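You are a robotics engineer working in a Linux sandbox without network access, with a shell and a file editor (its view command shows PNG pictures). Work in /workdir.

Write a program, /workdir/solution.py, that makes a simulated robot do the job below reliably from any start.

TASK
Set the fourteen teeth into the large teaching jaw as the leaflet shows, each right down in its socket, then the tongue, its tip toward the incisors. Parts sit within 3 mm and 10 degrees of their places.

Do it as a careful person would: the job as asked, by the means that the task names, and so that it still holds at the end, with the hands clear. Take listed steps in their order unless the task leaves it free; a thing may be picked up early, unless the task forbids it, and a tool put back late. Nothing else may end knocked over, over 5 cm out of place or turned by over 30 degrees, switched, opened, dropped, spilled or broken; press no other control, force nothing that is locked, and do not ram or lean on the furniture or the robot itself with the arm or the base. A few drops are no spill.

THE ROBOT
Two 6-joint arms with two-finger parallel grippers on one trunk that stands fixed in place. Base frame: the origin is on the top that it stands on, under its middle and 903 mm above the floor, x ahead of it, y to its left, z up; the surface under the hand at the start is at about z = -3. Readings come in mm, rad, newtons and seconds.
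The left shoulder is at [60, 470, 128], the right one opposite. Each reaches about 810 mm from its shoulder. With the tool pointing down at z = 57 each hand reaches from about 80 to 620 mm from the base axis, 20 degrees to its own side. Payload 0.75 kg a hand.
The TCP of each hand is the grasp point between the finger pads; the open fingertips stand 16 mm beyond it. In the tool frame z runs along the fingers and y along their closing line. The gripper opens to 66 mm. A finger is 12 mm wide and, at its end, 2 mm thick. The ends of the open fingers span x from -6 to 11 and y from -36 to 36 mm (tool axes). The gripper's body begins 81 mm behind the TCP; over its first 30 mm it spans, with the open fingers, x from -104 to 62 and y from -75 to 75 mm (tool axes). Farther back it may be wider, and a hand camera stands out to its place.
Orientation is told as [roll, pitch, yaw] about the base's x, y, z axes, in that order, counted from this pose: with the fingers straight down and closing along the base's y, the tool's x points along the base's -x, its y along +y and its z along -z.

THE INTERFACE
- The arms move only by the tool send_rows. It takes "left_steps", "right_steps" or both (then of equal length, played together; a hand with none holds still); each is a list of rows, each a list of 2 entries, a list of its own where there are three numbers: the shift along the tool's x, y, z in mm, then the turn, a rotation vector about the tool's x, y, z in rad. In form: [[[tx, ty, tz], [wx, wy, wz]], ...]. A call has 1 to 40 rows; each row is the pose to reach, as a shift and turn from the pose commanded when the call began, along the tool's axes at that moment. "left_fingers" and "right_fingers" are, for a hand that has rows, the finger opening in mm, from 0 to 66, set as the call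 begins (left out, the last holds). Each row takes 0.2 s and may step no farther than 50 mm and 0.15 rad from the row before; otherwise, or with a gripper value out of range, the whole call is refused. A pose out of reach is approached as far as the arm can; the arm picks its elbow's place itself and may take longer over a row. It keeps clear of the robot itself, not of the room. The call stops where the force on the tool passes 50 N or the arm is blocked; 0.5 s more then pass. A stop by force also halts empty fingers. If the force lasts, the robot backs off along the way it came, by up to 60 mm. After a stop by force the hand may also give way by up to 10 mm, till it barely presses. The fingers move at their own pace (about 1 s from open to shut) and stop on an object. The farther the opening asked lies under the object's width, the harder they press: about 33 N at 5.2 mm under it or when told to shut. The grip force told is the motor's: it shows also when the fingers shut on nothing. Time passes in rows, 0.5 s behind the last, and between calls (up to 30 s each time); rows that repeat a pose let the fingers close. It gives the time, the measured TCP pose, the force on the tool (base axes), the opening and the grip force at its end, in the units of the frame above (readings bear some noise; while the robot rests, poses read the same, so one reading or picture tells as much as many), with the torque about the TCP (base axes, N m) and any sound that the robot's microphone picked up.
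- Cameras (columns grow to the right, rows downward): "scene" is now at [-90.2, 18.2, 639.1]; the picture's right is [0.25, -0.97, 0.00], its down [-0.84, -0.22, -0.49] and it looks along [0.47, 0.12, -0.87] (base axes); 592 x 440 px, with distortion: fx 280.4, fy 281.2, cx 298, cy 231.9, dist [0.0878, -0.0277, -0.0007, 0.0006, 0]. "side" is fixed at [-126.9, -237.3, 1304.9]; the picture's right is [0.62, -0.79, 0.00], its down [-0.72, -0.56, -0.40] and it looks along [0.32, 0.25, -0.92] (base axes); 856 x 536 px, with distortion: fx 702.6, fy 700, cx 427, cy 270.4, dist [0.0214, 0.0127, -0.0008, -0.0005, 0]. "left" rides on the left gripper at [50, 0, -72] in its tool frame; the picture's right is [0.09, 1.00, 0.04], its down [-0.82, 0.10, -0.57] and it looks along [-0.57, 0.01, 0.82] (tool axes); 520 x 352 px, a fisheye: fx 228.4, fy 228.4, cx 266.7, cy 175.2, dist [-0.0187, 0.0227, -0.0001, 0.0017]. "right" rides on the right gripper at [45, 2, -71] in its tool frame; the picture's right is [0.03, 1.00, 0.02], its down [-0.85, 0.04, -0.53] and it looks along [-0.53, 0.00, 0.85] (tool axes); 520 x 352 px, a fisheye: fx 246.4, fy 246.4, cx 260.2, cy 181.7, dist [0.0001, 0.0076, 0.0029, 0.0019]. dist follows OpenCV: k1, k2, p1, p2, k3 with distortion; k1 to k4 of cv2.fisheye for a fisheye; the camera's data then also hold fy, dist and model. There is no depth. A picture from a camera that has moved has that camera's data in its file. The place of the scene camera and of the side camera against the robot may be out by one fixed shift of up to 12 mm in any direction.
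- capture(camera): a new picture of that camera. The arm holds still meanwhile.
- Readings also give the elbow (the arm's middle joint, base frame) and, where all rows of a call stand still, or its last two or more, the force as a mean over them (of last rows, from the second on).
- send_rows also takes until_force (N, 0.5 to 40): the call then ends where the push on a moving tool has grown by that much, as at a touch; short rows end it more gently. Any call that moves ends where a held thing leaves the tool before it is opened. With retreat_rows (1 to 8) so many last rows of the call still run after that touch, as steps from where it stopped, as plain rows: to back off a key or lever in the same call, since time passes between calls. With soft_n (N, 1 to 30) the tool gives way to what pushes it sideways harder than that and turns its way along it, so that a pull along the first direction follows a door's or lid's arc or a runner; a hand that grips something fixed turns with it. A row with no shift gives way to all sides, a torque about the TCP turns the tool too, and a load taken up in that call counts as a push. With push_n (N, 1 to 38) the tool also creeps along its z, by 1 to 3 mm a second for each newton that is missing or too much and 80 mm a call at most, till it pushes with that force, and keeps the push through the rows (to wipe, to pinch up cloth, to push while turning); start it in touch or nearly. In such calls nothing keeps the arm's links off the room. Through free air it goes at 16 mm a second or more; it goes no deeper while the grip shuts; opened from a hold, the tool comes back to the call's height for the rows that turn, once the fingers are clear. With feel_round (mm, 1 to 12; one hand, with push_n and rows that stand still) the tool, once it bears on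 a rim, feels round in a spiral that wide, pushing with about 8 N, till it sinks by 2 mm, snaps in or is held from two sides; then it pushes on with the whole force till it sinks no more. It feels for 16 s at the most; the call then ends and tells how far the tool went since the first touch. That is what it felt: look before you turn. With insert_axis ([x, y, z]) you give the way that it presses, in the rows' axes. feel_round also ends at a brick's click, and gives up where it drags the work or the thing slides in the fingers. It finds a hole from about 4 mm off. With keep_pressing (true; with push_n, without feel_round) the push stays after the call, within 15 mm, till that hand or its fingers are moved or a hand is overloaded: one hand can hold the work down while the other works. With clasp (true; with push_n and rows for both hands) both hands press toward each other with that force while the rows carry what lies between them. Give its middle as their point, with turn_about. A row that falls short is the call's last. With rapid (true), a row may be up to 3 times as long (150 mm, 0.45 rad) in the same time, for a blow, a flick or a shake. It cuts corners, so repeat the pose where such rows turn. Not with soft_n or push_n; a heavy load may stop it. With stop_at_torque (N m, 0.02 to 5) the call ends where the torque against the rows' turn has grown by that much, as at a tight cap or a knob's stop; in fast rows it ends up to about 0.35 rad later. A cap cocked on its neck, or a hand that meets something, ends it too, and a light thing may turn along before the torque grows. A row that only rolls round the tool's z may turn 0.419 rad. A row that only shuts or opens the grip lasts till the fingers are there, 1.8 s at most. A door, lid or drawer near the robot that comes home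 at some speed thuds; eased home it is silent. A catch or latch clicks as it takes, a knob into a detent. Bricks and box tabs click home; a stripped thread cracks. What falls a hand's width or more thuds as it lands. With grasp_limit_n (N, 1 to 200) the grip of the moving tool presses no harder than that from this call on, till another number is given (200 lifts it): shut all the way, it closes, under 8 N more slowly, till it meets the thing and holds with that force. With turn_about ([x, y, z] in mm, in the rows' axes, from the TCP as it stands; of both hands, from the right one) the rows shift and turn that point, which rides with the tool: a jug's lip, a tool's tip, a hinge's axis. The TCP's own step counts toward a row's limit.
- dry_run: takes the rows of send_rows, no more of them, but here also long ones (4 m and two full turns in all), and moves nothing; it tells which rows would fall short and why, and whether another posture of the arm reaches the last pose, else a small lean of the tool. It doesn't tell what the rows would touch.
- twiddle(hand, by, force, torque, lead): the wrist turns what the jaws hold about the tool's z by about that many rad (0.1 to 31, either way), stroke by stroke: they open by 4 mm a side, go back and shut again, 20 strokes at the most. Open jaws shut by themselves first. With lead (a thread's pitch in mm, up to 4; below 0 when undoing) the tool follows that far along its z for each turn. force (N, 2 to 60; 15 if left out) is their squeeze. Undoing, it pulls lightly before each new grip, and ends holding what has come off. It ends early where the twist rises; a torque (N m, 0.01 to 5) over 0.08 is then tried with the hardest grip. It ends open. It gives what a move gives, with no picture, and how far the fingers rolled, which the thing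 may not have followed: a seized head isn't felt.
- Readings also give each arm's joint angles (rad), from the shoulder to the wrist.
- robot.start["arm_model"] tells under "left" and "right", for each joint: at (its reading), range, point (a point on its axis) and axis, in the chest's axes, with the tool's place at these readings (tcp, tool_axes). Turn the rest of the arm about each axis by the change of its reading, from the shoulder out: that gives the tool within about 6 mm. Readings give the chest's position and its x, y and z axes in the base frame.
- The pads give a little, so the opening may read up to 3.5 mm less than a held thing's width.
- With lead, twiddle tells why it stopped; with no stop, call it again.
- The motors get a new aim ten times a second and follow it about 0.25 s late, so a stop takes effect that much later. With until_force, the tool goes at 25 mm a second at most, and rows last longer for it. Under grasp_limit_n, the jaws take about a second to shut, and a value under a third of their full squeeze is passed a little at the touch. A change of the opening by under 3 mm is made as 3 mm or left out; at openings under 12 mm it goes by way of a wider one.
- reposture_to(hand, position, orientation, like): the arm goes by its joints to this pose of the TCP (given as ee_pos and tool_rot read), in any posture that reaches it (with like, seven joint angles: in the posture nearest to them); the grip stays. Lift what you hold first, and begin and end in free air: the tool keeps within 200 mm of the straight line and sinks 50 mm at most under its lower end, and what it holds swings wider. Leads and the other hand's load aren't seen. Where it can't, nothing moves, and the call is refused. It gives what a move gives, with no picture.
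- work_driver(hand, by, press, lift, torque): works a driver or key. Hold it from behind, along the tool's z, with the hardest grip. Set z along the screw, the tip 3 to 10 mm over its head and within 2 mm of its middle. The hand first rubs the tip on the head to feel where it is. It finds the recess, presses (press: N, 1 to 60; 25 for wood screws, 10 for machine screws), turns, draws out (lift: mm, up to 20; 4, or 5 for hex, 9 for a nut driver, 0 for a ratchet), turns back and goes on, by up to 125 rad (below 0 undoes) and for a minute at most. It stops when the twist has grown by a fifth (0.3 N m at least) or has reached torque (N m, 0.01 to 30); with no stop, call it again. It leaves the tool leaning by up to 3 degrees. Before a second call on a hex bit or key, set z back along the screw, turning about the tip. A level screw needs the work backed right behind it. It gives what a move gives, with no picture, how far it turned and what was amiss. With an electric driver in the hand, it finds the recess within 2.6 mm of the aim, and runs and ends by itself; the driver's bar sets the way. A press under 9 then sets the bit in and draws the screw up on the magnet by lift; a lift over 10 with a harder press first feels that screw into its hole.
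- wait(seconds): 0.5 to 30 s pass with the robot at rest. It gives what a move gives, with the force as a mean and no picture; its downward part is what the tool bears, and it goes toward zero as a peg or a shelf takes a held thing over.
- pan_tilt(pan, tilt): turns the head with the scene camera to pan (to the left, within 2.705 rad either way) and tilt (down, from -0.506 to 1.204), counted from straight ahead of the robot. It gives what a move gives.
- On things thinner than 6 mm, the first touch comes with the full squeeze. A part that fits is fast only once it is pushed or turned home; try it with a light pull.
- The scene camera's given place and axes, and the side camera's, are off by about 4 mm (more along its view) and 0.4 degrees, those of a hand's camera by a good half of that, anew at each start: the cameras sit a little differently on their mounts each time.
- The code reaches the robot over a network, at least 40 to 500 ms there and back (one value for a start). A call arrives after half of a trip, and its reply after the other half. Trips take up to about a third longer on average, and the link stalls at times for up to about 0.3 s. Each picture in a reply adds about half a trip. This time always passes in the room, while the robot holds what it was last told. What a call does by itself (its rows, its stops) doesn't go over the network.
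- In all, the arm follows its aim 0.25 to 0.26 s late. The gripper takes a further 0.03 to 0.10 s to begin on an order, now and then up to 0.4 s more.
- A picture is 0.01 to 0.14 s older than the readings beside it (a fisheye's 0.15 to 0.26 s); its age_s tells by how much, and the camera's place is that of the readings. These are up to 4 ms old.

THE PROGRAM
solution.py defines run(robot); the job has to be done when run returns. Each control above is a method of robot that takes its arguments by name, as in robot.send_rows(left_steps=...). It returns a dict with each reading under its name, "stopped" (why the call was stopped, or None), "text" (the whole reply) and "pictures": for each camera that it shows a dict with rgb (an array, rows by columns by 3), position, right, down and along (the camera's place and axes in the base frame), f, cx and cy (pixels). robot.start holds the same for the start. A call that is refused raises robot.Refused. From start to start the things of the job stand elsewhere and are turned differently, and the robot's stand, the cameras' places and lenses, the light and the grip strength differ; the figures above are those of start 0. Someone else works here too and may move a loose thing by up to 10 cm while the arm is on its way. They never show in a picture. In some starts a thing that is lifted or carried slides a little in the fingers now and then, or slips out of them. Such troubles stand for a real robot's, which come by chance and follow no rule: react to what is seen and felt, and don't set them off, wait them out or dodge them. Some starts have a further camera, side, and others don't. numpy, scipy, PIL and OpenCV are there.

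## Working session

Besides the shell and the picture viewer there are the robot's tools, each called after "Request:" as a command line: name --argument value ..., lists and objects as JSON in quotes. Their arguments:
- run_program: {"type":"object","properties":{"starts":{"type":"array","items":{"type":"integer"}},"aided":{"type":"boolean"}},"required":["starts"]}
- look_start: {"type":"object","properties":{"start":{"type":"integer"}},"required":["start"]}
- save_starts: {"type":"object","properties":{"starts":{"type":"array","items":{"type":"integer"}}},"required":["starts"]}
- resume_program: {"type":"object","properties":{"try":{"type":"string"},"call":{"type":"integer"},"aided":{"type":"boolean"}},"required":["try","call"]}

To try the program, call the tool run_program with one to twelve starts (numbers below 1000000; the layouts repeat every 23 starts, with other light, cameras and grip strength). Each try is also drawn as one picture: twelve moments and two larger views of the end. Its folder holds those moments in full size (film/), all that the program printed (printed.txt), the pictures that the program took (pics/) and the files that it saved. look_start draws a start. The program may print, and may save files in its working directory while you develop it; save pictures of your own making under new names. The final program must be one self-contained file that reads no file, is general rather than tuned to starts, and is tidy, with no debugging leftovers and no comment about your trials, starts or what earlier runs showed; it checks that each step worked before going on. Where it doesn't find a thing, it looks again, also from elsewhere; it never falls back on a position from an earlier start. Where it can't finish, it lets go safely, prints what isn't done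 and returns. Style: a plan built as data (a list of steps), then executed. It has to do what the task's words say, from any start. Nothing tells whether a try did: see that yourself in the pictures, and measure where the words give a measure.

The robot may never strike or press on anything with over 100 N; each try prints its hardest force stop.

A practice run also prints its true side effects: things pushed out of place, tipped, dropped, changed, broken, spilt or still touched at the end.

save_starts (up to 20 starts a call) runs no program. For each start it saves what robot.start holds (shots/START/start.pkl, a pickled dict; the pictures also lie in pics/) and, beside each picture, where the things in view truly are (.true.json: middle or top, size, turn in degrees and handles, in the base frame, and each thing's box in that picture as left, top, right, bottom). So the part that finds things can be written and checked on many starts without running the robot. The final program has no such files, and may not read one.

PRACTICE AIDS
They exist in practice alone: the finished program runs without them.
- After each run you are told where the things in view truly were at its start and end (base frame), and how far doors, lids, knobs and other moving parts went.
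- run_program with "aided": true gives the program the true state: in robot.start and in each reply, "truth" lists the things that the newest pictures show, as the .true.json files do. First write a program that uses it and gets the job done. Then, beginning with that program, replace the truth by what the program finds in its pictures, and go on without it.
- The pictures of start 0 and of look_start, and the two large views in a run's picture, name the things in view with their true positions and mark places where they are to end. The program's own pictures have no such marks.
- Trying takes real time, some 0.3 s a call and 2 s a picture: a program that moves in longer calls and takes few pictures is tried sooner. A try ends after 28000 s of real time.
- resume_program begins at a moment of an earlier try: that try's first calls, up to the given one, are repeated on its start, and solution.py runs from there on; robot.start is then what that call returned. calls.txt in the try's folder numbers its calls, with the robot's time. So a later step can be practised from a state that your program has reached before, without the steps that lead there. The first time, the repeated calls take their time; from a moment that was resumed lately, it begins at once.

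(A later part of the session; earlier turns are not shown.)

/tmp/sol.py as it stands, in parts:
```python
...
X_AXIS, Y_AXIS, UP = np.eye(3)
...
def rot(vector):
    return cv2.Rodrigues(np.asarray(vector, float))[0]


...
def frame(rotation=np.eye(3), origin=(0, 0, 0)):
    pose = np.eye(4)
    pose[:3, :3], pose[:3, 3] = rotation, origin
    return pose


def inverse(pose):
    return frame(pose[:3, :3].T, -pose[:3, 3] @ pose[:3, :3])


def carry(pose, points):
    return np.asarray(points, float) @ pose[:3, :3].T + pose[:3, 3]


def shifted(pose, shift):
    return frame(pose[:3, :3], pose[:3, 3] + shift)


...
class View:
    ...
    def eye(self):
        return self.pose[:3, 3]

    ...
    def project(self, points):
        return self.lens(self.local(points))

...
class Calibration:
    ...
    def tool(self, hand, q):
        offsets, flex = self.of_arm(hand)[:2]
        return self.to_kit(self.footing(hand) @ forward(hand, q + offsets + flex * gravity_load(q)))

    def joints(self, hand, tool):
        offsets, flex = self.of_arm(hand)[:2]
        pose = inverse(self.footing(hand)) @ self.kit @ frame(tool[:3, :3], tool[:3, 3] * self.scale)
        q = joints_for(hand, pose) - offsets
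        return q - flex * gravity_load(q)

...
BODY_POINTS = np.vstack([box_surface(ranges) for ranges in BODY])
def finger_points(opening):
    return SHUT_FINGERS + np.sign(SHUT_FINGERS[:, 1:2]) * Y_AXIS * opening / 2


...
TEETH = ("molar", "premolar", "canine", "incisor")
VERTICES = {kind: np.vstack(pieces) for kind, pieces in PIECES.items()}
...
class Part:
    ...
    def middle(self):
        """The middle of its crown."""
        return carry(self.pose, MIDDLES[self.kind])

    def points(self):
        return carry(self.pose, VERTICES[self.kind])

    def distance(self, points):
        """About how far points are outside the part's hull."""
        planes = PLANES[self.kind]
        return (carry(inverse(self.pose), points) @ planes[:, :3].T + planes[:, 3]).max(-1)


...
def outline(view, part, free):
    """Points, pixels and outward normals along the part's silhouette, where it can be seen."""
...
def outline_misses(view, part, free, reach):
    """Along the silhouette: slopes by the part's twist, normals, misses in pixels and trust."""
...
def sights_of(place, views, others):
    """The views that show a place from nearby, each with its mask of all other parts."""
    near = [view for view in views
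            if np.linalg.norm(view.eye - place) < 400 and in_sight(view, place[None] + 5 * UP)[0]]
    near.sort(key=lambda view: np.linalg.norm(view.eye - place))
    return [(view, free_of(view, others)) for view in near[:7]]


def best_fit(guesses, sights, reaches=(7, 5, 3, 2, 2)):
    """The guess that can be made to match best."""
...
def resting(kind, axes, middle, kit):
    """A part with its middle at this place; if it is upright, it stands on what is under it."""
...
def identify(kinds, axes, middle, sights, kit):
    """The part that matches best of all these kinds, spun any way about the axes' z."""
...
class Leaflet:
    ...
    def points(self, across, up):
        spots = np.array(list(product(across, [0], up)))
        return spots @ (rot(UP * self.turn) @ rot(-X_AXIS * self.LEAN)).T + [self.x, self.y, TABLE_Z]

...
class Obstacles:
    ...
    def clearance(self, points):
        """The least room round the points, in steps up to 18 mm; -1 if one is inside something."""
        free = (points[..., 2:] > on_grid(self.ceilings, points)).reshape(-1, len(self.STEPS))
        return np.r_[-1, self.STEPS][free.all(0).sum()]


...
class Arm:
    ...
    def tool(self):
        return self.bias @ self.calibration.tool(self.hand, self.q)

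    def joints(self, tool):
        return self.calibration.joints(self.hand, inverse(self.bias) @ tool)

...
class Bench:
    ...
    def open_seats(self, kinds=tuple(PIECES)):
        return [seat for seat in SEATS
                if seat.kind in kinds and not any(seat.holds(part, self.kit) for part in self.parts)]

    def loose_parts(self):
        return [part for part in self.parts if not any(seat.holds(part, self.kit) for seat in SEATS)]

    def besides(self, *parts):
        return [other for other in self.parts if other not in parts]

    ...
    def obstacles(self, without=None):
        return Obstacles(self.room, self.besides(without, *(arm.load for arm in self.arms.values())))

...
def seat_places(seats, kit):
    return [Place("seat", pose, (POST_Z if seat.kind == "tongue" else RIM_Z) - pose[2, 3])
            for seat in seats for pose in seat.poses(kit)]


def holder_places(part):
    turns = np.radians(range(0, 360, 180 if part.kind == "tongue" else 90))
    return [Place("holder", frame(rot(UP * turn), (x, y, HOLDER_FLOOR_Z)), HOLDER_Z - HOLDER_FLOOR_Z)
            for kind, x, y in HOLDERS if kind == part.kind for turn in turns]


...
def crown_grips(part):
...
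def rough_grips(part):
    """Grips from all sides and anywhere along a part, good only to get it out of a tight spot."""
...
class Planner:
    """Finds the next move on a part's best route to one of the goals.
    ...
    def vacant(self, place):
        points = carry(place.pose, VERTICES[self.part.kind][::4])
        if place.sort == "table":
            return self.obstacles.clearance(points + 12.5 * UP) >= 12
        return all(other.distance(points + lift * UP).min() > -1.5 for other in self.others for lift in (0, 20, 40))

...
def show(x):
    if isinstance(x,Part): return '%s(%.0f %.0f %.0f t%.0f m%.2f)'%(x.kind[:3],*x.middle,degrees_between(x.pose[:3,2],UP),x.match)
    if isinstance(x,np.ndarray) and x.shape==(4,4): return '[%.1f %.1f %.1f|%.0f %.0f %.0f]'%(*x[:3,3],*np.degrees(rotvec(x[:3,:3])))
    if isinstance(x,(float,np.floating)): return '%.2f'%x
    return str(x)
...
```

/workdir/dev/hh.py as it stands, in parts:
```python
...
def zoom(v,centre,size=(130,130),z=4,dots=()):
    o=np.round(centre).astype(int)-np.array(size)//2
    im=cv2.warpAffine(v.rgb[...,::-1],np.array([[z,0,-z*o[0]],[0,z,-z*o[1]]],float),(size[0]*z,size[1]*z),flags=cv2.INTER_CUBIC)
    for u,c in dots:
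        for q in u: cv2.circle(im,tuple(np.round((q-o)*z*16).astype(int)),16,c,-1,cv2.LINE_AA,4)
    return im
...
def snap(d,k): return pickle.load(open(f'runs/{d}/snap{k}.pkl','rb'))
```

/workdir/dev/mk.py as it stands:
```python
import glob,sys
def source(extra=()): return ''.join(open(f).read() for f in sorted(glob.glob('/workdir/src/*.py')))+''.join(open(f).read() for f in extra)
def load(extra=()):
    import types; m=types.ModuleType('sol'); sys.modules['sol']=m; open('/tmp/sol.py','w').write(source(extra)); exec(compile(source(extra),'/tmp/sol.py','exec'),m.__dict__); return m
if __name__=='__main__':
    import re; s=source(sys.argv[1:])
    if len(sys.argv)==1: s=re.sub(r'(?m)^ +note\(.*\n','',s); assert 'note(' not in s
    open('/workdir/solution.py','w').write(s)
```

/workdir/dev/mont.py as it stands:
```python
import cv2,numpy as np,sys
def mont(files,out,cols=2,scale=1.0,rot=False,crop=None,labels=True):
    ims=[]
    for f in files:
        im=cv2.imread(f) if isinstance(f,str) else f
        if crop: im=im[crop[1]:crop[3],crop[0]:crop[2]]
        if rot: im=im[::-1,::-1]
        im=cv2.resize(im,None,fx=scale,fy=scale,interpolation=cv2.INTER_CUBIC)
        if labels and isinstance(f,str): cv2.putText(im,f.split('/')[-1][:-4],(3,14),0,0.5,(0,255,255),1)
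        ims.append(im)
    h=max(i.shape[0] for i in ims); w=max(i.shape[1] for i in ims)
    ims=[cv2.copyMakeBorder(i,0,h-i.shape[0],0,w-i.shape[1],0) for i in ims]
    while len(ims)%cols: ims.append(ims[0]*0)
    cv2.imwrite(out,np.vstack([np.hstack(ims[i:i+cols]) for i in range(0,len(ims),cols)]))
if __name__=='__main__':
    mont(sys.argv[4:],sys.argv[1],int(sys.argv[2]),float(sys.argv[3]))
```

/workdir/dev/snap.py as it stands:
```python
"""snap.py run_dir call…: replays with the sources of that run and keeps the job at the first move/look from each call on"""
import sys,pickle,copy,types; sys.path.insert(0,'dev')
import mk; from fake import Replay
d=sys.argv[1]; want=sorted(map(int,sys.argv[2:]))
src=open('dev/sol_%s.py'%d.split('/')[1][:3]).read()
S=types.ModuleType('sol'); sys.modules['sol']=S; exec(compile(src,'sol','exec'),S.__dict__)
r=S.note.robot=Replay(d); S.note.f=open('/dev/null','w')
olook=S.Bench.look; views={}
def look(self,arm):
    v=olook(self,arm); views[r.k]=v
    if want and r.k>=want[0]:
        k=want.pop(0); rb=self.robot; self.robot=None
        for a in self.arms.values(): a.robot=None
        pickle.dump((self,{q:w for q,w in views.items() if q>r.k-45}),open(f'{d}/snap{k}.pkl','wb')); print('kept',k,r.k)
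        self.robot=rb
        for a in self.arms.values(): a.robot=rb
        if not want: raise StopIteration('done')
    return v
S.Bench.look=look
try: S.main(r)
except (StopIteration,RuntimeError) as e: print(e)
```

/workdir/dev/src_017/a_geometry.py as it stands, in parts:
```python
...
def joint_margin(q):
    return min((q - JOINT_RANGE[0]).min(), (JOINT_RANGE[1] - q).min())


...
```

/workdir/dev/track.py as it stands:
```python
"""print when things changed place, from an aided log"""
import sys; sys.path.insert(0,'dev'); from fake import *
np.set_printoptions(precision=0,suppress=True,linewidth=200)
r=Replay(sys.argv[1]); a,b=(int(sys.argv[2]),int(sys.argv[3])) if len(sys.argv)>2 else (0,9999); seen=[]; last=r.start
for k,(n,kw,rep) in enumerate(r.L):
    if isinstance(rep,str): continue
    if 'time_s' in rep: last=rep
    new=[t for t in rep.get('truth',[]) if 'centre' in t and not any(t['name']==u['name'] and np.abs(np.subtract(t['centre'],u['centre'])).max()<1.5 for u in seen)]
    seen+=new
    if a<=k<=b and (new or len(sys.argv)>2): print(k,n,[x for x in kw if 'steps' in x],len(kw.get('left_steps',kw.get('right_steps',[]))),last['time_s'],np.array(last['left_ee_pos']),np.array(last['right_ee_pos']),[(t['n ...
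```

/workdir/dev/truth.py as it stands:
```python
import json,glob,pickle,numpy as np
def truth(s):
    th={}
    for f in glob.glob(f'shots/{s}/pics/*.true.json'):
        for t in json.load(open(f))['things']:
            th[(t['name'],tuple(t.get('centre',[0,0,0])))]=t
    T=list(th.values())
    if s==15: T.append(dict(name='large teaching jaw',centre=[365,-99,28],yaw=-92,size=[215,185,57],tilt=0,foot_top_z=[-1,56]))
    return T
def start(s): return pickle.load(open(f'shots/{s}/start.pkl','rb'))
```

```bash
cd /workdir && export OMP_NUM_THREADS=1 && python3 dev/track.py runs/018_start7 100 160 | cut -c1-200 | head -40; awk '$1>=100 && $1<=160' runs/018_start7/notes.txt | grep -v confirm | cut -c1-500
```

```text
100 capture [] 0 278.0 [373.   4. 147.] [ 278. -449.  300.] []
101 send_rows ['left_steps'] 5 280.2 [374.   6. 122.] [ 278. -449.  300.] [('molar', [373.0, 1.0, 92.0], 1)]
102 capture [] 0 280.2 [374.   6. 122.] [ 278. -449.  300.] []
103 send_rows ['left_steps'] 2 281.8 [373.   6. 116.] [ 278. -449.  300.] [('molar', [372.0, 2.0, 85.0], 1)]
104 send_rows ['left_steps'] 4 283.3 [373.   6. 104.] [ 278. -449.  300.] [('molar', [372.0, 2.0, 73.0], 1)]
105 capture [] 0 283.3 [373.   6. 104.] [ 278. -449.  300.] []
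106 send_rows ['left_steps'] 5 285.6 [372.   4.  86.] [ 278. -449.  300.] [('molar', [372.0, 0.0, 55.0], 0)]
107 send_rows ['left_steps'] 2 286.7 [372.   4.  86.] [ 278. -449.  300.] []
108 send_rows ['left_steps'] 3 288.1 [372.   4.  86.] [ 278. -449.  300.] []
109 send_rows ['left_steps'] 1 289.0 [372.   4.  86.] [ 278. -449.  300.] []
110 send_rows ['left_steps'] 4 291.0 [373.   3.  85.] [ 278. -449.  300.] [('canine', [316.0, 173.0, 39.0], 0)]
111 send_rows ['left_steps'] 6 293.0 [374.   4. 121.] [ 278. -449.  300.] []
112 capture [] 0 293.0 [374.   4. 121.] [ 278. -449.  300.] []
113 send_rows ['left_steps'] 18 298.1 [355.  29. 154.] [ 278. -449.  300.] []
114 capture [] 0 298.1 [355.  29. 154.] [ 278. -449.  300.] []
115 send_rows ['left_steps'] 24 305.4 [329. 124.  96.] [ 278. -449.  300.] []
116 capture [] 0 305.4 [329. 124.  96.] [ 278. -449.  300.] []
117 send_rows ['left_steps'] 2 307.0 [328. 124.  88.] [ 278. -449.  300.] []
118 send_rows ['left_steps'] 6 309.0 [330. 123.  58.] [ 278. -449.  300.] []
119 capture [] 0 309.0 [330. 123.  58.] [ 278. -449.  300.] []
120 send_rows ['left_steps'] 2 310.6 [329. 122.  57.] [ 278. -449.  300.] []
121 send_rows ['left_steps'] 1 311.6 [328. 123.  57.] [ 278. -449.  300.] []
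122 send_rows ['left_steps'] 4 313.6 [328. 122.  58.] [ 278. -449.  300.] []
123 send_rows ['left_steps'] 6 318.4 [329. 123. 100.] [ 278. -449.  300.] [('molar', [301.0, 122.0, 12.0], 77)]
124 wait [] 0 320.7 [329. 123. 100.] [ 278. -449.  300.] []
125 send_rows ['left_steps'] 6 322.7 [328. 124. 138.] [ 278. -449.  300.] []
126 reposture_to [] 0 323.8 [328. 124. 139.] [ 278. -449.  300.] []
127 send_rows ['left_steps'] 36 332.0 [276. 123. 174.] [ 278. -449.  300.] []
128 capture [] 0 332.0 [276. 123. 174.] [ 278. -449.  300.] []
129 send_rows ['left_steps'] 18 337.3 [321.  71. 176.] [ 278. -449.  300.] []
130 capture [] 0 337.3 [321.  71. 176.] [ 278. -449.  300.] []
131 send_rows ['left_steps'] 40 346.9 [364. 110. 173.] [ 278. -449.  300.] []
132 send_rows ['left_steps'] 17 351.1 [380. 128. 174.] [ 278. -449.  300.] []
133 capture [] 0 351.1 [380. 128. 174.] [ 278. -449.  300.] []
134 send_rows ['left_steps'] 22 357.0 [316. 178. 174.] [ 278. -449.  300.] []
135 capture [] 0 357.0 [316. 178. 174.] [ 278. -449.  300.] []
136 send_rows ['left_steps'] 20 367.7 [282. 125.  65.] [ 278. -449.  300.] [('board', [349.0, -75.0, 6.0], 0)]
137 capture [] 0 367.7 [282. 125.  65.] [ 278. -449.  300.] []
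138 send_rows ['left_steps'] 2 369.3 [282. 124.  56.] [ 278. -449.  300.] []
139 send_rows ['left_steps'] 6 371.3 [282. 121.  27.] [ 278. -449.  300.] []
102 track 0.66 56 0.42
104 entered [-0.5 1.3 19.7|-0 0 -0] 28.80
105 track 0.70 44 0.37
108 pressed [-0.9 -0.8 0.9|-0 -0 -0] 12.50
114 left [0.4 -0.1 0.1|0 2 1]
114 == mol(-198 -28 41 t0 m0.74) left y tilt 20.00 to seat [-81.7 50.4 28.7|0 0 -83] 3.38
122 closed 1.56 27.60 29.05
123 DROP at [328.7 122.9  99.9]
125 FAILED
135 stock 4 15 ton(212 86 32 t2 m0.81) mol(75 18 69 t0 m0.78) pre(47 -154 38 t0 m0.82) pre(259 -123 45 t0 m0.79) pre(-234 -145 38 t1 m0.71) can(167 -78 52 t0 m0.78) can(-251 -39 56 t0 m0.74) pre(-133 -15 45 t1 m0.76) mol(-76 18 69 t2 m0.70) inc(-195 -101 44 t0 m0.73) inc(251 -76 44 t0 m0.76) inc(-252 3 44 t0 m0.75) inc(170 -45 47 t0 m0.74) mol(-260 175 8 t75 m0.68) mol(-197 -68 14 t77 m0.73)
135 == mol(-197 -68 14 t77 m0.73) left x tilt 50.00 to holder [-170.2 85.4 3.0|0 0 90] 12.58
145 closed 1.05 29.70 31.12
147 DROP at [249.5 113.3 134.6]
149 FAILED
159 stock 4 15 ton(212 86 32 t2 m0.81) mol(75 18 69 t0 m0.78) pre(46 -154 38 t1 m0.82) pre(259 -123 45 t0 m0.79) can(167 -78 52 t0 m0.78) can(-251 -39 57 t0 m0.74) pre(-133 -15 45 t1 m0.76) mol(-76 18 69 t2 m0.70) inc(251 -76 44 t0 m0.76) inc(-252 2 44 t2 m0.75) inc(170 -45 47 t0 m0.74) mol(-260 175 8 t75 m0.68) mol(-216 -105 16 t74 m0.74) pre(-251 -182 2 t82 m0.77) inc(-168 -162 1 t98 m0.78)
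159 == mol(-216 -105 16 t74 m0.74) left y tilt -40.00 to seat [-81.7 50.4 28.7|0 0 97] 10.98
```

```bash
cd /workdir && export OMP_NUM_THREADS=1 && python3 dev/track.py runs/018_start7 139 152 | cut -c1-230
cat > dev/t30.py <<'E'
from hh import *
for d,k in [('018_start1',603),('018_start13',659),('018_start17',596),('018_start22',608),('018_start16',691),('018_start7',586),('018_start20',606),('018_start9',606),('018_start6',688)]:
    j,V=snap(d,k)
    print(d,j.leaflet,'scale %.3f'%j.calibration.scale)
    for p in j.loose_parts(): print('  ',show(p),p.pose[:3,:3].round(2).tolist(),'low %.1f'%p.points()[:,2].min())
E
python3 dev/t30.py
```

```text
139 send_rows ['left_steps'] 6 371.3 [282. 121.  27.] [ 278. -449.  300.] []
140 capture [] 0 371.3 [282. 121.  27.] [ 278. -449.  300.] []
141 send_rows ['left_steps'] 2 372.9 [282. 122.  25.] [ 278. -449.  300.] []
142 send_rows ['left_steps'] 2 374.0 [282. 120.  27.] [ 278. -449.  300.] []
143 send_rows ['left_steps'] 2 375.2 [283. 123.  26.] [ 278. -449.  300.] []
144 send_rows ['left_steps'] 1 376.1 [283. 123.  26.] [ 278. -449.  300.] []
145 send_rows ['left_steps'] 4 378.3 [283. 123.  26.] [ 278. -449.  300.] []
146 send_rows ['left_steps'] 6 380.3 [282. 124.  66.] [ 278. -449.  300.] [('molar', [301.0, 124.0, 52.0], 77)]
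147 send_rows ['left_steps'] 40 388.1 [250. 113. 135.] [ 278. -449.  300.] [('incisor', [209.0, 96.0, 3.0], 97), ('premolar', [189.0, 167.0, 1.0], 82), ('molar', [237.0, 144.0, 12.0], 75)]
148 wait [] 0 390.4 [250. 113. 135.] [ 278. -449.  300.] []
149 send_rows ['left_steps'] 6 392.3 [235. 119. 178.] [ 278. -449.  300.] []
150 reposture_to [] 0 393.4 [235. 119. 178.] [ 278. -449.  300.] []
151 send_rows ['left_steps'] 22 398.8 [180. 116. 175.] [ 278. -449.  300.] []
152 capture [] 0 398.8 [180. 116. 175.] [ 278. -449.  300.] []
018_start1 Leaflet(x=np.float64(-27.992793061035552), y=np.float64(162.36475465996213), turn=np.float64(0.022689280275926284), half_width=222.0) scale 1.006
   ton(-13 174 7 t174 m0.77) [[-0.99, -0.01, 0.1], [-0.01, 1.0, 0.01], [-0.1, 0.01, -0.99]] low -9.1
018_start13 Leaflet(x=np.float64(56.0), y=np.float64(147.0), turn=np.float64(0.0), half_width=222.0) scale 1.009
   ton(-4 159 31 t134 m0.72) [[0.0, 1.0, 0.01], [0.7, -0.0, 0.72], [0.72, 0.0, -0.7]] low -9.2
018_start17 Leaflet(x=np.float64(-23.985379848458297), y=np.float64(154.83758792086002), turn=np.float64(-0.03490658503988659), half_width=222.0) scale 1.024
   ton(127 4 22 t143 m0.73) [[-0.0, -0.81, -0.59], [-0.99, -0.08, 0.11], [-0.14, 0.59, -0.8]] low -0.7
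018_start22 Leaflet(x=np.float64(8.0), y=np.float64(148.0), turn=np.float64(0.0), half_width=222.0) scale 1.014
   ton(196 46 21 t51 m0.76) [[0.69, 0.47, -0.55], [-0.72, 0.42, -0.54], [-0.02, 0.77, 0.63]] low -0.2
018_start16 Leaflet(x=np.float64(12.0), y=np.float64(177.0), turn=np.float64(0.0), half_width=222.0) scale 1.018
   ton(167 -160 13 t51 m0.72) [[0.93, -0.23, -0.27], [0.36, 0.59, 0.73], [-0.01, -0.78, 0.63]] low -8.4
018_start7 Leaflet(x=np.float64(-31.96447599878304), y=np.float64(145.49259357729144), turn=np.float64(0.047123889803846894), half_width=222.0) scale 0.989
   ton(212 85 32 t1 m0.81) [[1.0, -0.0, -0.02], [0.0, 1.0, 0.01], [0.02, -0.01, 1.0]] low 2.7
   mol(-260 175 8 t75 m0.68) [[0.61, 0.79, 0.06], [-0.24, 0.11, 0.96], [0.75, -0.6, 0.26]] low -9.1
018_start20 Leaflet(x=np.float64(16.0), y=np.float64(168.0), turn=np.float64(0.0), half_width=222.0) scale 1.003
   ton(213 85 30 t4 m0.81) [[1.0, -0.02, -0.02], [0.02, 1.0, 0.06], [0.02, -0.06, 1.0]] low 1.3
   mol(-230 117 10 t178 m0.79) [[-0.99, 0.13, -0.03], [0.13, 0.99, 0.0], [0.03, -0.0, -1.0]] low -0.9
018_start9 Leaflet(x=np.float64(-31.96447599878304), y=np.float64(174.49259357729144), turn=np.float64(0.047123889803846894), half_width=222.0) scale 0.967
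   ton(212 85 30 t3 m0.72) [[1.0, -0.0, -0.02], [0.01, 1.0, 0.05], [0.02, -0.05, 1.0]] low 1.3
   can(-31 88 8 t95 m0.56) [[-0.09, -0.07, -0.99], [0.08, 0.99, -0.08], [0.99, -0.09, -0.08]] low -1.8
018_start6 Leaflet(x=np.float64(-20.0), y=np.float64(156.0), turn=np.float64(0.0), half_width=222.0) scale 0.987
   ton(213 86 30 t3 m0.73) [[1.0, -0.05, 0.0], [0.04, 1.0, 0.05], [-0.01, -0.05, 1.0]] low 1.0
   inc(174 206 62 t75 m0.52) [[-0.95, 0.07, 0.3], [0.27, -0.29, 0.92], [0.16, 0.95, 0.26]] low 47.4
```

```bash
cd /workdir && export OMP_NUM_THREADS=1 && cat dev/fake.py; cat > dev/t31.py <<'E'
from hh import *
j,V=snap('018_start7',140)
f=open('runs/018_start7/log.pkl','rb'); L=[]
for i in range(150): L.append(pickle.load(f))
arm=j.arms['left']; arm.reply=L[146][2]
mol=min(j.parts,key=lambda p:np.linalg.norm(p.middle-[-197,-68,14]))
O=[p for p in j.parts if p is not mol and np.linalg.norm(p.middle[:2]-[-215,-120])<45]; print([show(p) for p in O])
T0=arm.tool; inh=inverse(T0)@shifted(mol.pose,UP*40)
pts=np.vstack([finger_points(30),BODY_POINTS,carry(inh,VERTICES['molar'])])
for t,w in L[147][1]['left_steps'][:30]:
    T=T0@frame(rot(np.array(w)),t); print(T[:3,3],[round(p.distance(carry(T,pts)).min(),1) for p in O])
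arm.reply=L[147][2]; print(arm.tool[:3,3])
E
python3 dev/t31.py
```

```text
"""A kinematic stand-in, to check code paths without the simulator."""
import numpy as np, pickle
class Replay:
    class Refused(Exception): pass
        s.L=[]
        with open(path+'/log.pkl','rb') as f:
            while True:
                try: s.L.append(pickle.load(f))
                except EOFError: break
        s.start=s.L[0][2]; s.k=0; s.strict=True
    def __getattr__(s,name):
        def call(**kw):
            s.k+=1
            if s.k>=len(s.L): raise StopIteration('end of log')
            n,k,r=s.L[s.k]
            if n!=name or set(k)!=set(kw): raise StopIteration(f'diverged at {s.k}: log {n} {list(k)} now {name} {list(kw)}')
            if isinstance(r,str): raise s.Refused(r)
            s.last=r
            return r
        return call
['pre(-234 -145 38 t1 m0.71)', 'inc(-195 -101 44 t0 m0.73)']
[-196.1  -77.1   65.1] [np.float64(43.2), np.float64(13.7)]
[-195.4  -76.9   70.5] [np.float64(47.1), np.float64(14.8)]
[-194.5  -76.5   79.3] [np.float64(53.5), np.float64(17.4)]
[-193.6  -76.    91.5] [np.float64(62.7), np.float64(21.9)]
[-192.9  -75.7  107. ] [np.float64(74.6), np.float64(30.3)]
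[-192.8  -75.5  125.5] [np.float64(89.0), np.float64(46.3)]
[-192.4  -78.3  129.2] [np.float64(88.9), np.float64(49.5)]
[-190.8  -83.9  129.3] [np.float64(85.0), np.float64(49.1)]
[-190.4  -86.1  129.5] [np.float64(83.5), np.float64(48.9)]
[-190.   -88.3  129.6] [np.float64(81.9), np.float64(48.8)]
[-189.6  -90.7  129.8] [np.float64(80.4), np.float64(48.7)]
[-189.1  -93.2  130. ] [np.float64(78.7), np.float64(48.5)]
[-188.6  -95.9  130.2] [np.float64(77.0), np.float64(48.2)]
[-188.1  -98.5  130.5] [np.float64(75.4), np.float64(45.5)]
[-187.5 -101.4  130.8] [np.float64(74.0), np.float64(40.7)]
[-186.9 -104.3  131.1] [np.float64(72.7), np.float64(37.6)]
[-186.2 -107.4  131.6] [np.float64(71.6), np.float64(36.5)]
[-185.5 -110.5  132. ] [np.float64(67.6), np.float64(35.4)]
[-184.7 -113.7  132.5] [np.float64(62.4), np.float64(34.6)]
[-183.9 -116.9  133.1] [np.float64(57.9), np.float64(33.8)]
[-183.1 -120.3  133.7] [np.float64(53.5), np.float64(33.3)]
[-182.3 -123.6  134.3] [np.float64(49.7), np.float64(32.9)]
[-181.4 -127.   135.1] [np.float64(46.5), np.float64(32.8)]
[-180.5 -130.5  135.8] [np.float64(44.0), np.float64(34.6)]
[-179.6 -133.9  136.7] [np.float64(42.3), np.float64(35.0)]
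[-178.6 -137.4  137.5] [np.float64(41.8), np.float64(41.1)]
[-177.7 -140.8  138.4] [np.float64(42.7), np.float64(47.4)]
[-176.7 -144.3  139.4] [np.float64(42.7), np.float64(53.6)]
[-175.8 -147.7  140.4] [np.float64(45.4), np.float64(55.9)]
[-174.8 -151.1  141.4] [np.float64(50.8), np.float64(58.4)]
[-185.3 -109.2  132.9]
```

```bash
cd /workdir && export OMP_NUM_THREADS=1 && cat > dev/t32.py <<'E'
from hh import *
from collections import Counter
def why(self, grip, pose, gap):
    tool, scale = pose @ grip.tool, self.calibration.scale
    if tool[2, 2] > -0.2 or abs(tool[2, 1]) > 0.72: return 'angle'
    margin = min(joint_margin(self.calibration.joints(grip.hand, shifted(tool, UP * lift))) for lift in (0, 42))
    if margin < 0.03: return 'joint'
    fingers = np.vstack([finger_points(grip.width * scale + extra) for extra in (0, 2 * gap)])
    if self.obstacles.clearance(carry(tool, fingers / scale))<0: return 'finger %.0f'%carry(tool, fingers / scale)[:,2].min()
    if self.obstacles.clearance(carry(tool, BODY_POINTS / scale))<5: return 'body'
    return 'ok'
if __name__=='__main__':
  for d,k in [('018_start16',691),('018_start22',608),('018_start17',596),('018_start1',603),('018_start13',659),('018_start7',586),('018_start20',606)]:
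    j,V=snap(d,k); p=j.loose_parts()[-1]; print(d,show(p))
    for G in crown_grips(p),rough_grips(p):
        P=Planner(j,p,[]); print(len(G),Counter(why(P,g,p.pose,g.gap).split()[0] for g in G))
    P=Planner(j,p,crown_grips(p)); goal=seat_places(j.open_seats([p.kind]),j.kit)[0]
    print('  seat',Counter(why(P,g,shifted(goal.pose,3*UP),2.5) for g,t in zip(P.grips,P.taking) if np.isfinite(t)), 'vacant',P.vacant(goal))
    for goal in holder_places(p)[:2]: print('  holder',Counter(why(P,g,shifted(goal.pose,-UP),4) for g,t in zip(P.grips,P.taking) if np.isfinite(t)))
E
python3 dev/t32.py; sed -n 60,149p src/a_geometry.py
```

```text
018_start16 ton(167 -160 13 t51 m0.72)
260 Counter({'angle': 156, 'finger': 55, 'joint': 47, 'body': 2})
1356 Counter({'angle': 1356})
  seat Counter() vacant True
  holder Counter()
  holder Counter()
018_start22 ton(196 46 21 t51 m0.76)
260 Counter({'angle': 156, 'joint': 77, 'finger': 27})
1416 Counter({'angle': 1416})
  seat Counter() vacant True
  holder Counter()
  holder Counter()
018_start17 ton(127 4 22 t143 m0.73)
260 Counter({'angle': 260})
2748 Counter({'joint': 1883, 'finger': 776, 'ok': 77, 'body': 12})
  seat Counter() vacant True
  holder Counter()
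  holder Counter()
018_start1 ton(-13 174 7 t174 m0.77)
260 Counter({'angle': 260})
3168 Counter({'joint': 2734, 'finger': 434})
  seat Counter() vacant True
  holder Counter()
  holder Counter()
018_start13 ton(-4 159 31 t134 m0.72)
260 Counter({'angle': 232, 'joint': 28})
2760 Counter({'joint': 2069, 'body': 453, 'ok': 209, 'finger': 29})
  seat Counter() vacant True
  holder Counter()
  holder Counter()
018_start7 mol(-260 175 8 t75 m0.68)
300 Counter({'angle': 196, 'joint': 85, 'finger': 19})
6288 Counter({'joint': 4029, 'finger': 1431, 'angle': 828})
  seat Counter() vacant True
  holder Counter()
  holder Counter()
018_start20 mol(-230 117 10 t178 m0.79)
300 Counter({'angle': 244, 'joint': 32, 'finger': 24})
11832 Counter({'joint': 7171, 'ok': 2160, 'finger': 2037, 'body': 464})
  seat Counter() vacant True
  holder Counter()
  holder Counter()
    return frame(a[:3, :3] @ turn, a[:3, 3] + (b[:3, 3] - a[:3, 3]) * share)


LEVER = 200.0  # a twist is a shift in mm and a turn in rad times this


def twisted(pose, twist):
    return pose @ frame(rot(twist[3:] / LEVER), twist[:3])


def twist_between(a, b):
    step = inverse(a) @ b
    return np.r_[step[:3, 3], rotvec(step[:3, :3]) * LEVER]


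def degrees_between(a, b):
    return np.degrees(np.arccos(np.clip(unit(a) @ unit(b), -1, 1)))


def superellipse(half_x, half_y, power, count):
    angle = np.arange(count) * 2 * np.pi / count
    c, s = np.cos(angle), np.sin(angle)
    radius = (abs(c) ** power + abs(s) ** power) ** (-1 / power)
    return np.stack([half_x * radius * c, half_y * radius * s], 1)


def rectangle(x, y, half_x, half_y):
    return np.array([x, y]) + np.array([[-1, -1], [1, -1], [1, 1], [-1, 1]]) * [half_x, half_y]


# -------------------------------------------------------------------------- kinematics

SIDE = {"left": -1, "right": 1}
UPPER_ARM, FOREARM, HAND_LENGTH = np.array([59.55, 0, 300]), 300.0, 199.7
TOOL_DOWN = np.diag([-1.0, 1, -1])
JOINT_RANGE = np.array([[-0.7, -1.6, 0.5, -2.6, 0.25, -2.98], [1.7, 1.17, 2.9, 2.6, 2.15, 2.98]])


def shoulder(hand):
    return np.array([60, -470.0 * SIDE[hand], 128])


def links(hand, q):
    """Elbow, wrist and tool pose in the base frame."""
    side = SIDE[hand]
    axes = rot(UP * side * q[0]) @ rot(Y_AXIS * q[1])
    elbow = shoulder(hand) + axes @ UPPER_ARM
    axes = axes @ rot(Y_AXIS * q[2])
    wrist = elbow + axes[:, 2] * FOREARM
    axes = axes @ rot(UP * side * q[3]) @ rot(Y_AXIS * q[4]) @ rot(UP * side * q[5])
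    return elbow, wrist, frame(axes, wrist + axes[:, 2] * HAND_LENGTH)


def forward(hand, q):
    return links(hand, q)[2]


def joints_for(hand, pose):
    """Joint angles for a tool pose in the base frame; a stretched arm if it is too far."""
    side, upper = SIDE[hand], np.linalg.norm(UPPER_ARM)
    crank = np.arctan2(UPPER_ARM[0], UPPER_ARM[2])
    w = pose[:3, 3] - pose[:3, 2] * HAND_LENGTH - shoulder(hand)
    waist = np.arctan2(w[1], w[0])
    bend = np.arccos(np.clip((w @ w - upper ** 2 - FOREARM ** 2) / (2 * upper * FOREARM), -1, 1))
    lean = (np.arctan2(np.hypot(w[0], w[1]), w[2]) - crank
            - np.arctan2(FOREARM * np.sin(bend), upper + FOREARM * np.cos(bend)))
    m = (rot(UP * waist) @ rot(Y_AXIS * (lean + bend + crank))).T @ pose[:3, :3]
    return np.array([side * waist, lean, bend + crank, side * np.arctan2(m[1, 2], m[0, 2]),
                     np.arccos(np.clip(m[2, 2], -1, 1)), side * np.arctan2(m[2, 1], -m[2, 0])])


def joint_margin(q):
    return min((q - JOINT_RANGE[0]).min(), (JOINT_RANGE[1] - q).min())


def gravity_load(q):
    """The weight's pull on each joint, about 1 where it is greatest."""
    pitch = q[1] + q[2]
    across = np.sin(pitch) * np.cos(q[3]) * np.cos(q[4]) + np.cos(pitch) * np.sin(q[4])
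    reach = np.sin(pitch) * np.cos(q[4]) + np.cos(pitch) * np.cos(q[3]) * np.sin(q[4])
    outer = np.sin(pitch) + 0.2 * reach
    return np.array([0, 0.45 * np.sin(q[1] + 0.2) + 0.55 * outer, outer,
                     -np.sin(pitch) * np.sin(q[3]) * np.sin(q[4]), across, 0])


def read_pose(reply, hand):
    rotation = Rotation.from_euler("xyz", reply[hand + "_tool_rot"]).as_matrix() @ TOOL_DOWN
    return frame(rotation, reply[hand + "_ee_pos"])
```

```bash
cd /workdir && export OMP_NUM_THREADS=1 && python3 dev/snap.py runs/018_start3 42 && cat > dev/t33.py <<'E'
from hh import *
j,V=snap('018_start3',42); views=[v for k,v in V.items() if k<=41]
for p in j.parts:
    if p.kind=='tongue': continue
    s=sights_of(p.middle,views,j.besides(p))
    print(show(p),len(s),[show(identify([k],np.eye(3),p.middle,s,j.kit)) for k in TEETH])
p=min(j.parts,key=lambda p:np.linalg.norm(p.middle-[173,-71,46]))
ims=[]
for v,f in sights_of(p.middle,views,j.besides(p)):
    ims.append(zoom(v,v.project(p.middle-10*UP),(70,70),5,[(outline(v,p,f)[1],(0,0,255))]))
mont(ims,'v/a.png',4)
E
python3 dev/t33.py; cat dev/mont.py
```

```text
kept 42 44
done
mol(214 -13 41 t1 m0.73) 7 ['mol(213 -13 41 t1 m0.73)', 'pre(217 -17 45 t1 m0.35)', 'can(206 -17 54 t0 m0.31)', 'inc(207 -7 42 t1 m0.28)']
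pre(-302 10 37 t1 m0.79) 6 ['mol(-301 5 37 t1 m0.32)', 'pre(-302 10 37 t1 m0.79)', 'can(-302 10 46 t1 m0.51)', 'inc(-305 7 38 t3 m0.43)']
mol(-312 -125 33 t1 m0.77) 2 ['mol(-312 -125 33 t1 m0.74)', 'pre(-309 -124 38 t1 m0.39)', 'can(-310 -127 43 t1 m0.25)', 'inc(-307 -119 37 t1 m0.35)']
mol(-170 -39 44 t0 m0.75) 7 ['mol(-170 -39 44 t0 m0.76)', 'pre(-166 -43 47 t0 m0.38)', 'can(-164 -44 54 t1 m0.35)', 'inc(-180 -38 49 t0 m0.37)']
pre(202 -140 37 t0 m0.72) 4 ['mol(199 -140 33 t0 m0.28)', 'pre(202 -140 37 t0 m0.75)', 'can(202 -140 45 t1 m0.45)', 'inc(200 -146 38 t1 m0.36)']
mol(-213 100 40 t1 m0.64) 4 ['mol(-213 100 40 t1 m0.65)', 'pre(-215 96 46 t2 m0.39)', 'can(-218 100 52 t1 m0.35)', 'inc(-222 101 45 t0 m0.38)']
pre(249 -122 45 t1 m0.73) 4 ['mol(252 -121 39 t1 m0.35)', 'pre(249 -122 45 t1 m0.73)', 'can(250 -122 50 t2 m0.43)', 'inc(253 -123 47 t2 m0.35)']
can(-251 -68 52 t0 m0.73) 4 ['mol(-246 -65 38 t1 m0.20)', 'pre(-252 -67 45 t1 m0.47)', 'can(-251 -68 52 t0 m0.73)', 'inc(-250 -70 45 t1 m0.47)']
pre(-54 120 45 t1 m0.67) 7 ['mol(-55 124 40 t2 m0.37)', 'pre(-54 120 45 t1 m0.67)', 'can(-55 120 53 t2 m0.46)', 'inc(-53 117 48 t0 m0.44)']
inc(-148 -88 44 t0 m0.76) 7 ['mol(-155 -83 38 t1 m0.21)', 'pre(-152 -88 42 t2 m0.40)', 'can(-148 -89 46 t1 m0.54)', 'inc(-148 -89 44 t0 m0.75)']
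can(170 -101 56 t0 m0.68) 5 ['mol(175 -98 45 t0 m0.23)', 'pre(170 -101 48 t0 m0.53)', 'can(170 -101 56 t0 m0.70)', 'inc(167 -102 52 t2 m0.44)']
inc(-275 25 44 t0 m0.75) 6 ['mol(-282 29 40 t1 m0.19)', 'pre(-274 29 39 t2 m0.29)', 'can(-273 25 48 t2 m0.45)', 'inc(-275 25 44 t0 m0.75)']
can(173 -71 46 t1 m0.62) 7 ['mol(171 -79 39 t0 m0.21)', 'pre(171 -70 41 t2 m0.33)', 'can(173 -71 46 t1 m0.63)', 'inc(174 -71 44 t1 m0.63)']
inc(251 -46 47 t1 m0.63) 5 ['mol(245 -52 42 t0 m0.15)', 'pre(251 -41 46 t1 m0.28)', 'can(250 -45 50 t0 m0.49)', 'inc(251 -46 47 t1 m0.63)']
import cv2,numpy as np,sys
def mont(files,out,cols=2,scale=1.0,rot=False,crop=None,labels=True):
    ims=[]
    for f in files:
        im=cv2.imread(f) if isinstance(f,str) else f
        if crop: im=im[crop[1]:crop[3],crop[0]:crop[2]]
        if rot: im=im[::-1,::-1]
        im=cv2.resize(im,None,fx=scale,fy=scale,interpolation=cv2.INTER_CUBIC)
        if labels and isinstance(f,str): cv2.putText(im,f.split('/')[-1][:-4],(3,14),0,0.5,(0,255,255),1)
        ims.append(im)
    h=max(i.shape[0] for i in ims); w=max(i.shape[1] for i in ims)
    ims=[cv2.copyMakeBorder(i,0,h-i.shape[0],0,w-i.shape[1],0) for i in ims]
    while len(ims)%cols: ims.append(ims[0]*0)
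    cv2.imwrite(out,np.vstack([np.hstack(ims[i:i+cols]) for i in range(0,len(ims),cols)]))
if __name__=='__main__':
    mont(sys.argv[4:],sys.argv[1],int(sys.argv[2]),float(sys.argv[3]))
```

View /workdir/v/a.png

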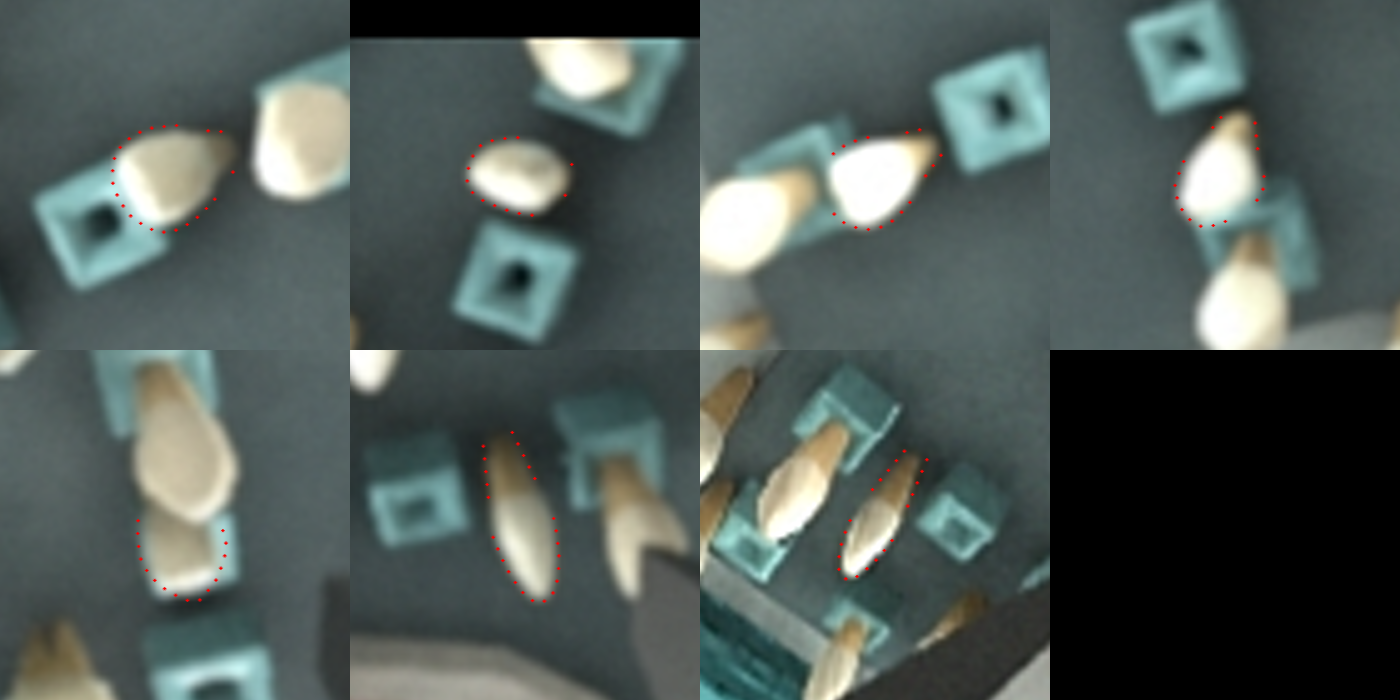

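```bash
cd /workdir && export OMP_NUM_THREADS=1 && cat > dev/t33.py <<'E'
from hh import *
j,V=snap('018_start3',42); views=[v for k,v in V.items() if k<=41]
p=min(j.parts,key=lambda p:np.linalg.norm(p.middle-[173,-71,46]))
s=sights_of(p.middle,views,j.besides(p))
for sp in range(0,180,15):
    g=best_fit([resting('incisor',rot(UP*np.radians(sp)),p.middle,j.kit)],s); print(sp,show(g),show(g.pose))
p=identify(['incisor'],np.eye(3),p.middle,s,j.kit)
ims=[]
for v,f in s:
    t=outline_misses(v,p,f,2); print(v.hand,len(t),'trust %.2f miss %.2f %.2f'%(t[:,9].mean(),t[:,8].mean(),t[:,8].std()))
    ims.append(zoom(v,v.project(p.middle-10*UP),(70,70),5,[(outline(v,p,f)[1],(0,0,255))]))
mont(ims,'v/a.png',4)
E
python3 dev/t33.py; cat dev/t22.py
```

```text
0 inc(174 -71 44 t0 m0.64) [173.8 -70.9 0.2|0 0 -2]
15 inc(174 -71 44 t0 m0.61) [173.7 -71.1 0.1|0 0 -1]
30 inc(174 -71 44 t0 m0.64) [173.7 -71.0 0.1|0 0 -1]
45 inc(174 -71 44 t0 m0.62) [173.8 -71.1 -0.1|0 0 -0]
60 inc(174 -71 44 t0 m0.61) [173.8 -71.0 -0.1|0 0 0]
75 inc(174 -71 44 t0 m0.61) [173.6 -71.1 -0.2|0 0 2]
90 inc(174 -71 44 t0 m0.58) [173.5 -71.1 -0.1|0 0 15]
105 inc(174 -71 44 t0 m0.63) [173.9 -70.9 0.1|-0 -0 177]
120 inc(174 -71 44 t0 m0.62) [173.9 -70.9 0.1|-0 -1 176]
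135 inc(174 -71 44 t0 m0.64) [173.8 -71.0 0.1|-0 -1 177]
150 inc(174 -71 44 t0 m0.64) [173.8 -70.9 -0.0|-0 -1 177]
165 inc(174 -71 44 t0 m0.62) [173.8 -70.9 0.0|-0 -1 176]
right 23 trust 1.00 miss 0.57 0.52
right 13 trust 1.00 miss 0.56 0.53
right 16 trust 1.00 miss 0.70 0.73
right 18 trust 1.00 miss 0.61 0.59
right 13 trust 1.00 miss 0.03 0.45
right 26 trust 1.00 miss 0.44 0.58
left 20 trust 1.00 miss -0.06 0.40
"""plan only, on the true layouts"""
import sys,time; sys.path.insert(0,'dev')
import mk; S=mk.load(['dev/log.py']); from sol import *
from truth import *
HT=dict(incisor=57,canine=68,premolar=58,molar=52.5,tongue=45)
class R: pass
def job_for(s,shift=(0,0,0)):
    T=truth(s); r=R(); r.start=start(s); job=Job(r); j=[t for t in T if 'jaw' in t['name']][0]; yaw=np.radians(j['yaw'])
    K=frame(rot(UP*yaw),[*j['centre'][:2],j['foot_top_z'][0]]); c=job.calibration=Calibration(K,{h:(np.eye(4),np.zeros((6,6))) for h in SIDE})
    c.values[4]=np.mean([t['size'][2]/68 for t in T if 'canine' in t['name']])
    for t in T:
        k=t['name'].split()[-1]
        if k in HT:
            P=c.to_kit(frame(rot(UP*np.radians(t['yaw'])),t['centre'])); A=P[:3,:3]; p=P[:3,3]
            if t['tilt']>10:
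                d=np.array([np.sign(p[0]),0,0]) if abs(p[0])>300 else np.array([0,np.sign(p[1]),0]); a=max([A[:,0],-A[:,0],A[:,1],-A[:,1]],key=lambda a:a@d) if k=='molar' else d
                A=rot(np.cross(UP,a)*np.radians(t['tilt']))@A
            job.parts.append(Part(k,frame(A,p-A[:,2]*HT[k]/2)))
    job.leaflet=Leaflet(0,160,0,222)
    for t in T:
        if 'leaflet' in t['name']:
            P=c.to_kit(frame(rot(UP*np.radians(t['yaw'])),t['centre'])); job.leaflet=Leaflet(P[0,3],P[1,3]-t['size'][1]/2/c.scale-5,np.arctan2(P[1,0],P[0,0]),222)
    c.values[:3]+=shift; job.map_room(); return job
def dry(job):
    out=''
    for kind in (*TEETH,'tongue'):
        for _ in range(14):
            if not job.open_seats([kind]) or not any(p.kind==kind for p in job.loose_parts()): break
            m=job.next_move(kind)
            if not m: out+=f' STUCK {[show(p) for p in job.loose_parts() if p.kind==kind]}'; break
            tilt=np.degrees(np.arctan2(-m.grip.tool[2,0],-m.grip.tool[2,2])); m.part.pose=m.place.pose
            out+=' %s%s%s%.0f%s:%.0f'%(m.part.kind[0],m.grip.hand[0].upper(),'r' if m.grip.gap<3 else 'x' if abs(m.grip.tool[0,1])>.9 else '',tilt,'T' if not m.place.depth else 'H' if m.place.pose[2,3]<4 else '',m.cost)
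    return out
if __name__=='__main__':
  for s in map(int,sys.argv[1:]):
    t0=time.time(); job=job_for(s); print(s,len(job.parts),job.calibration.values[:2],dry(job),round(time.time()-t0),flush=True)
```

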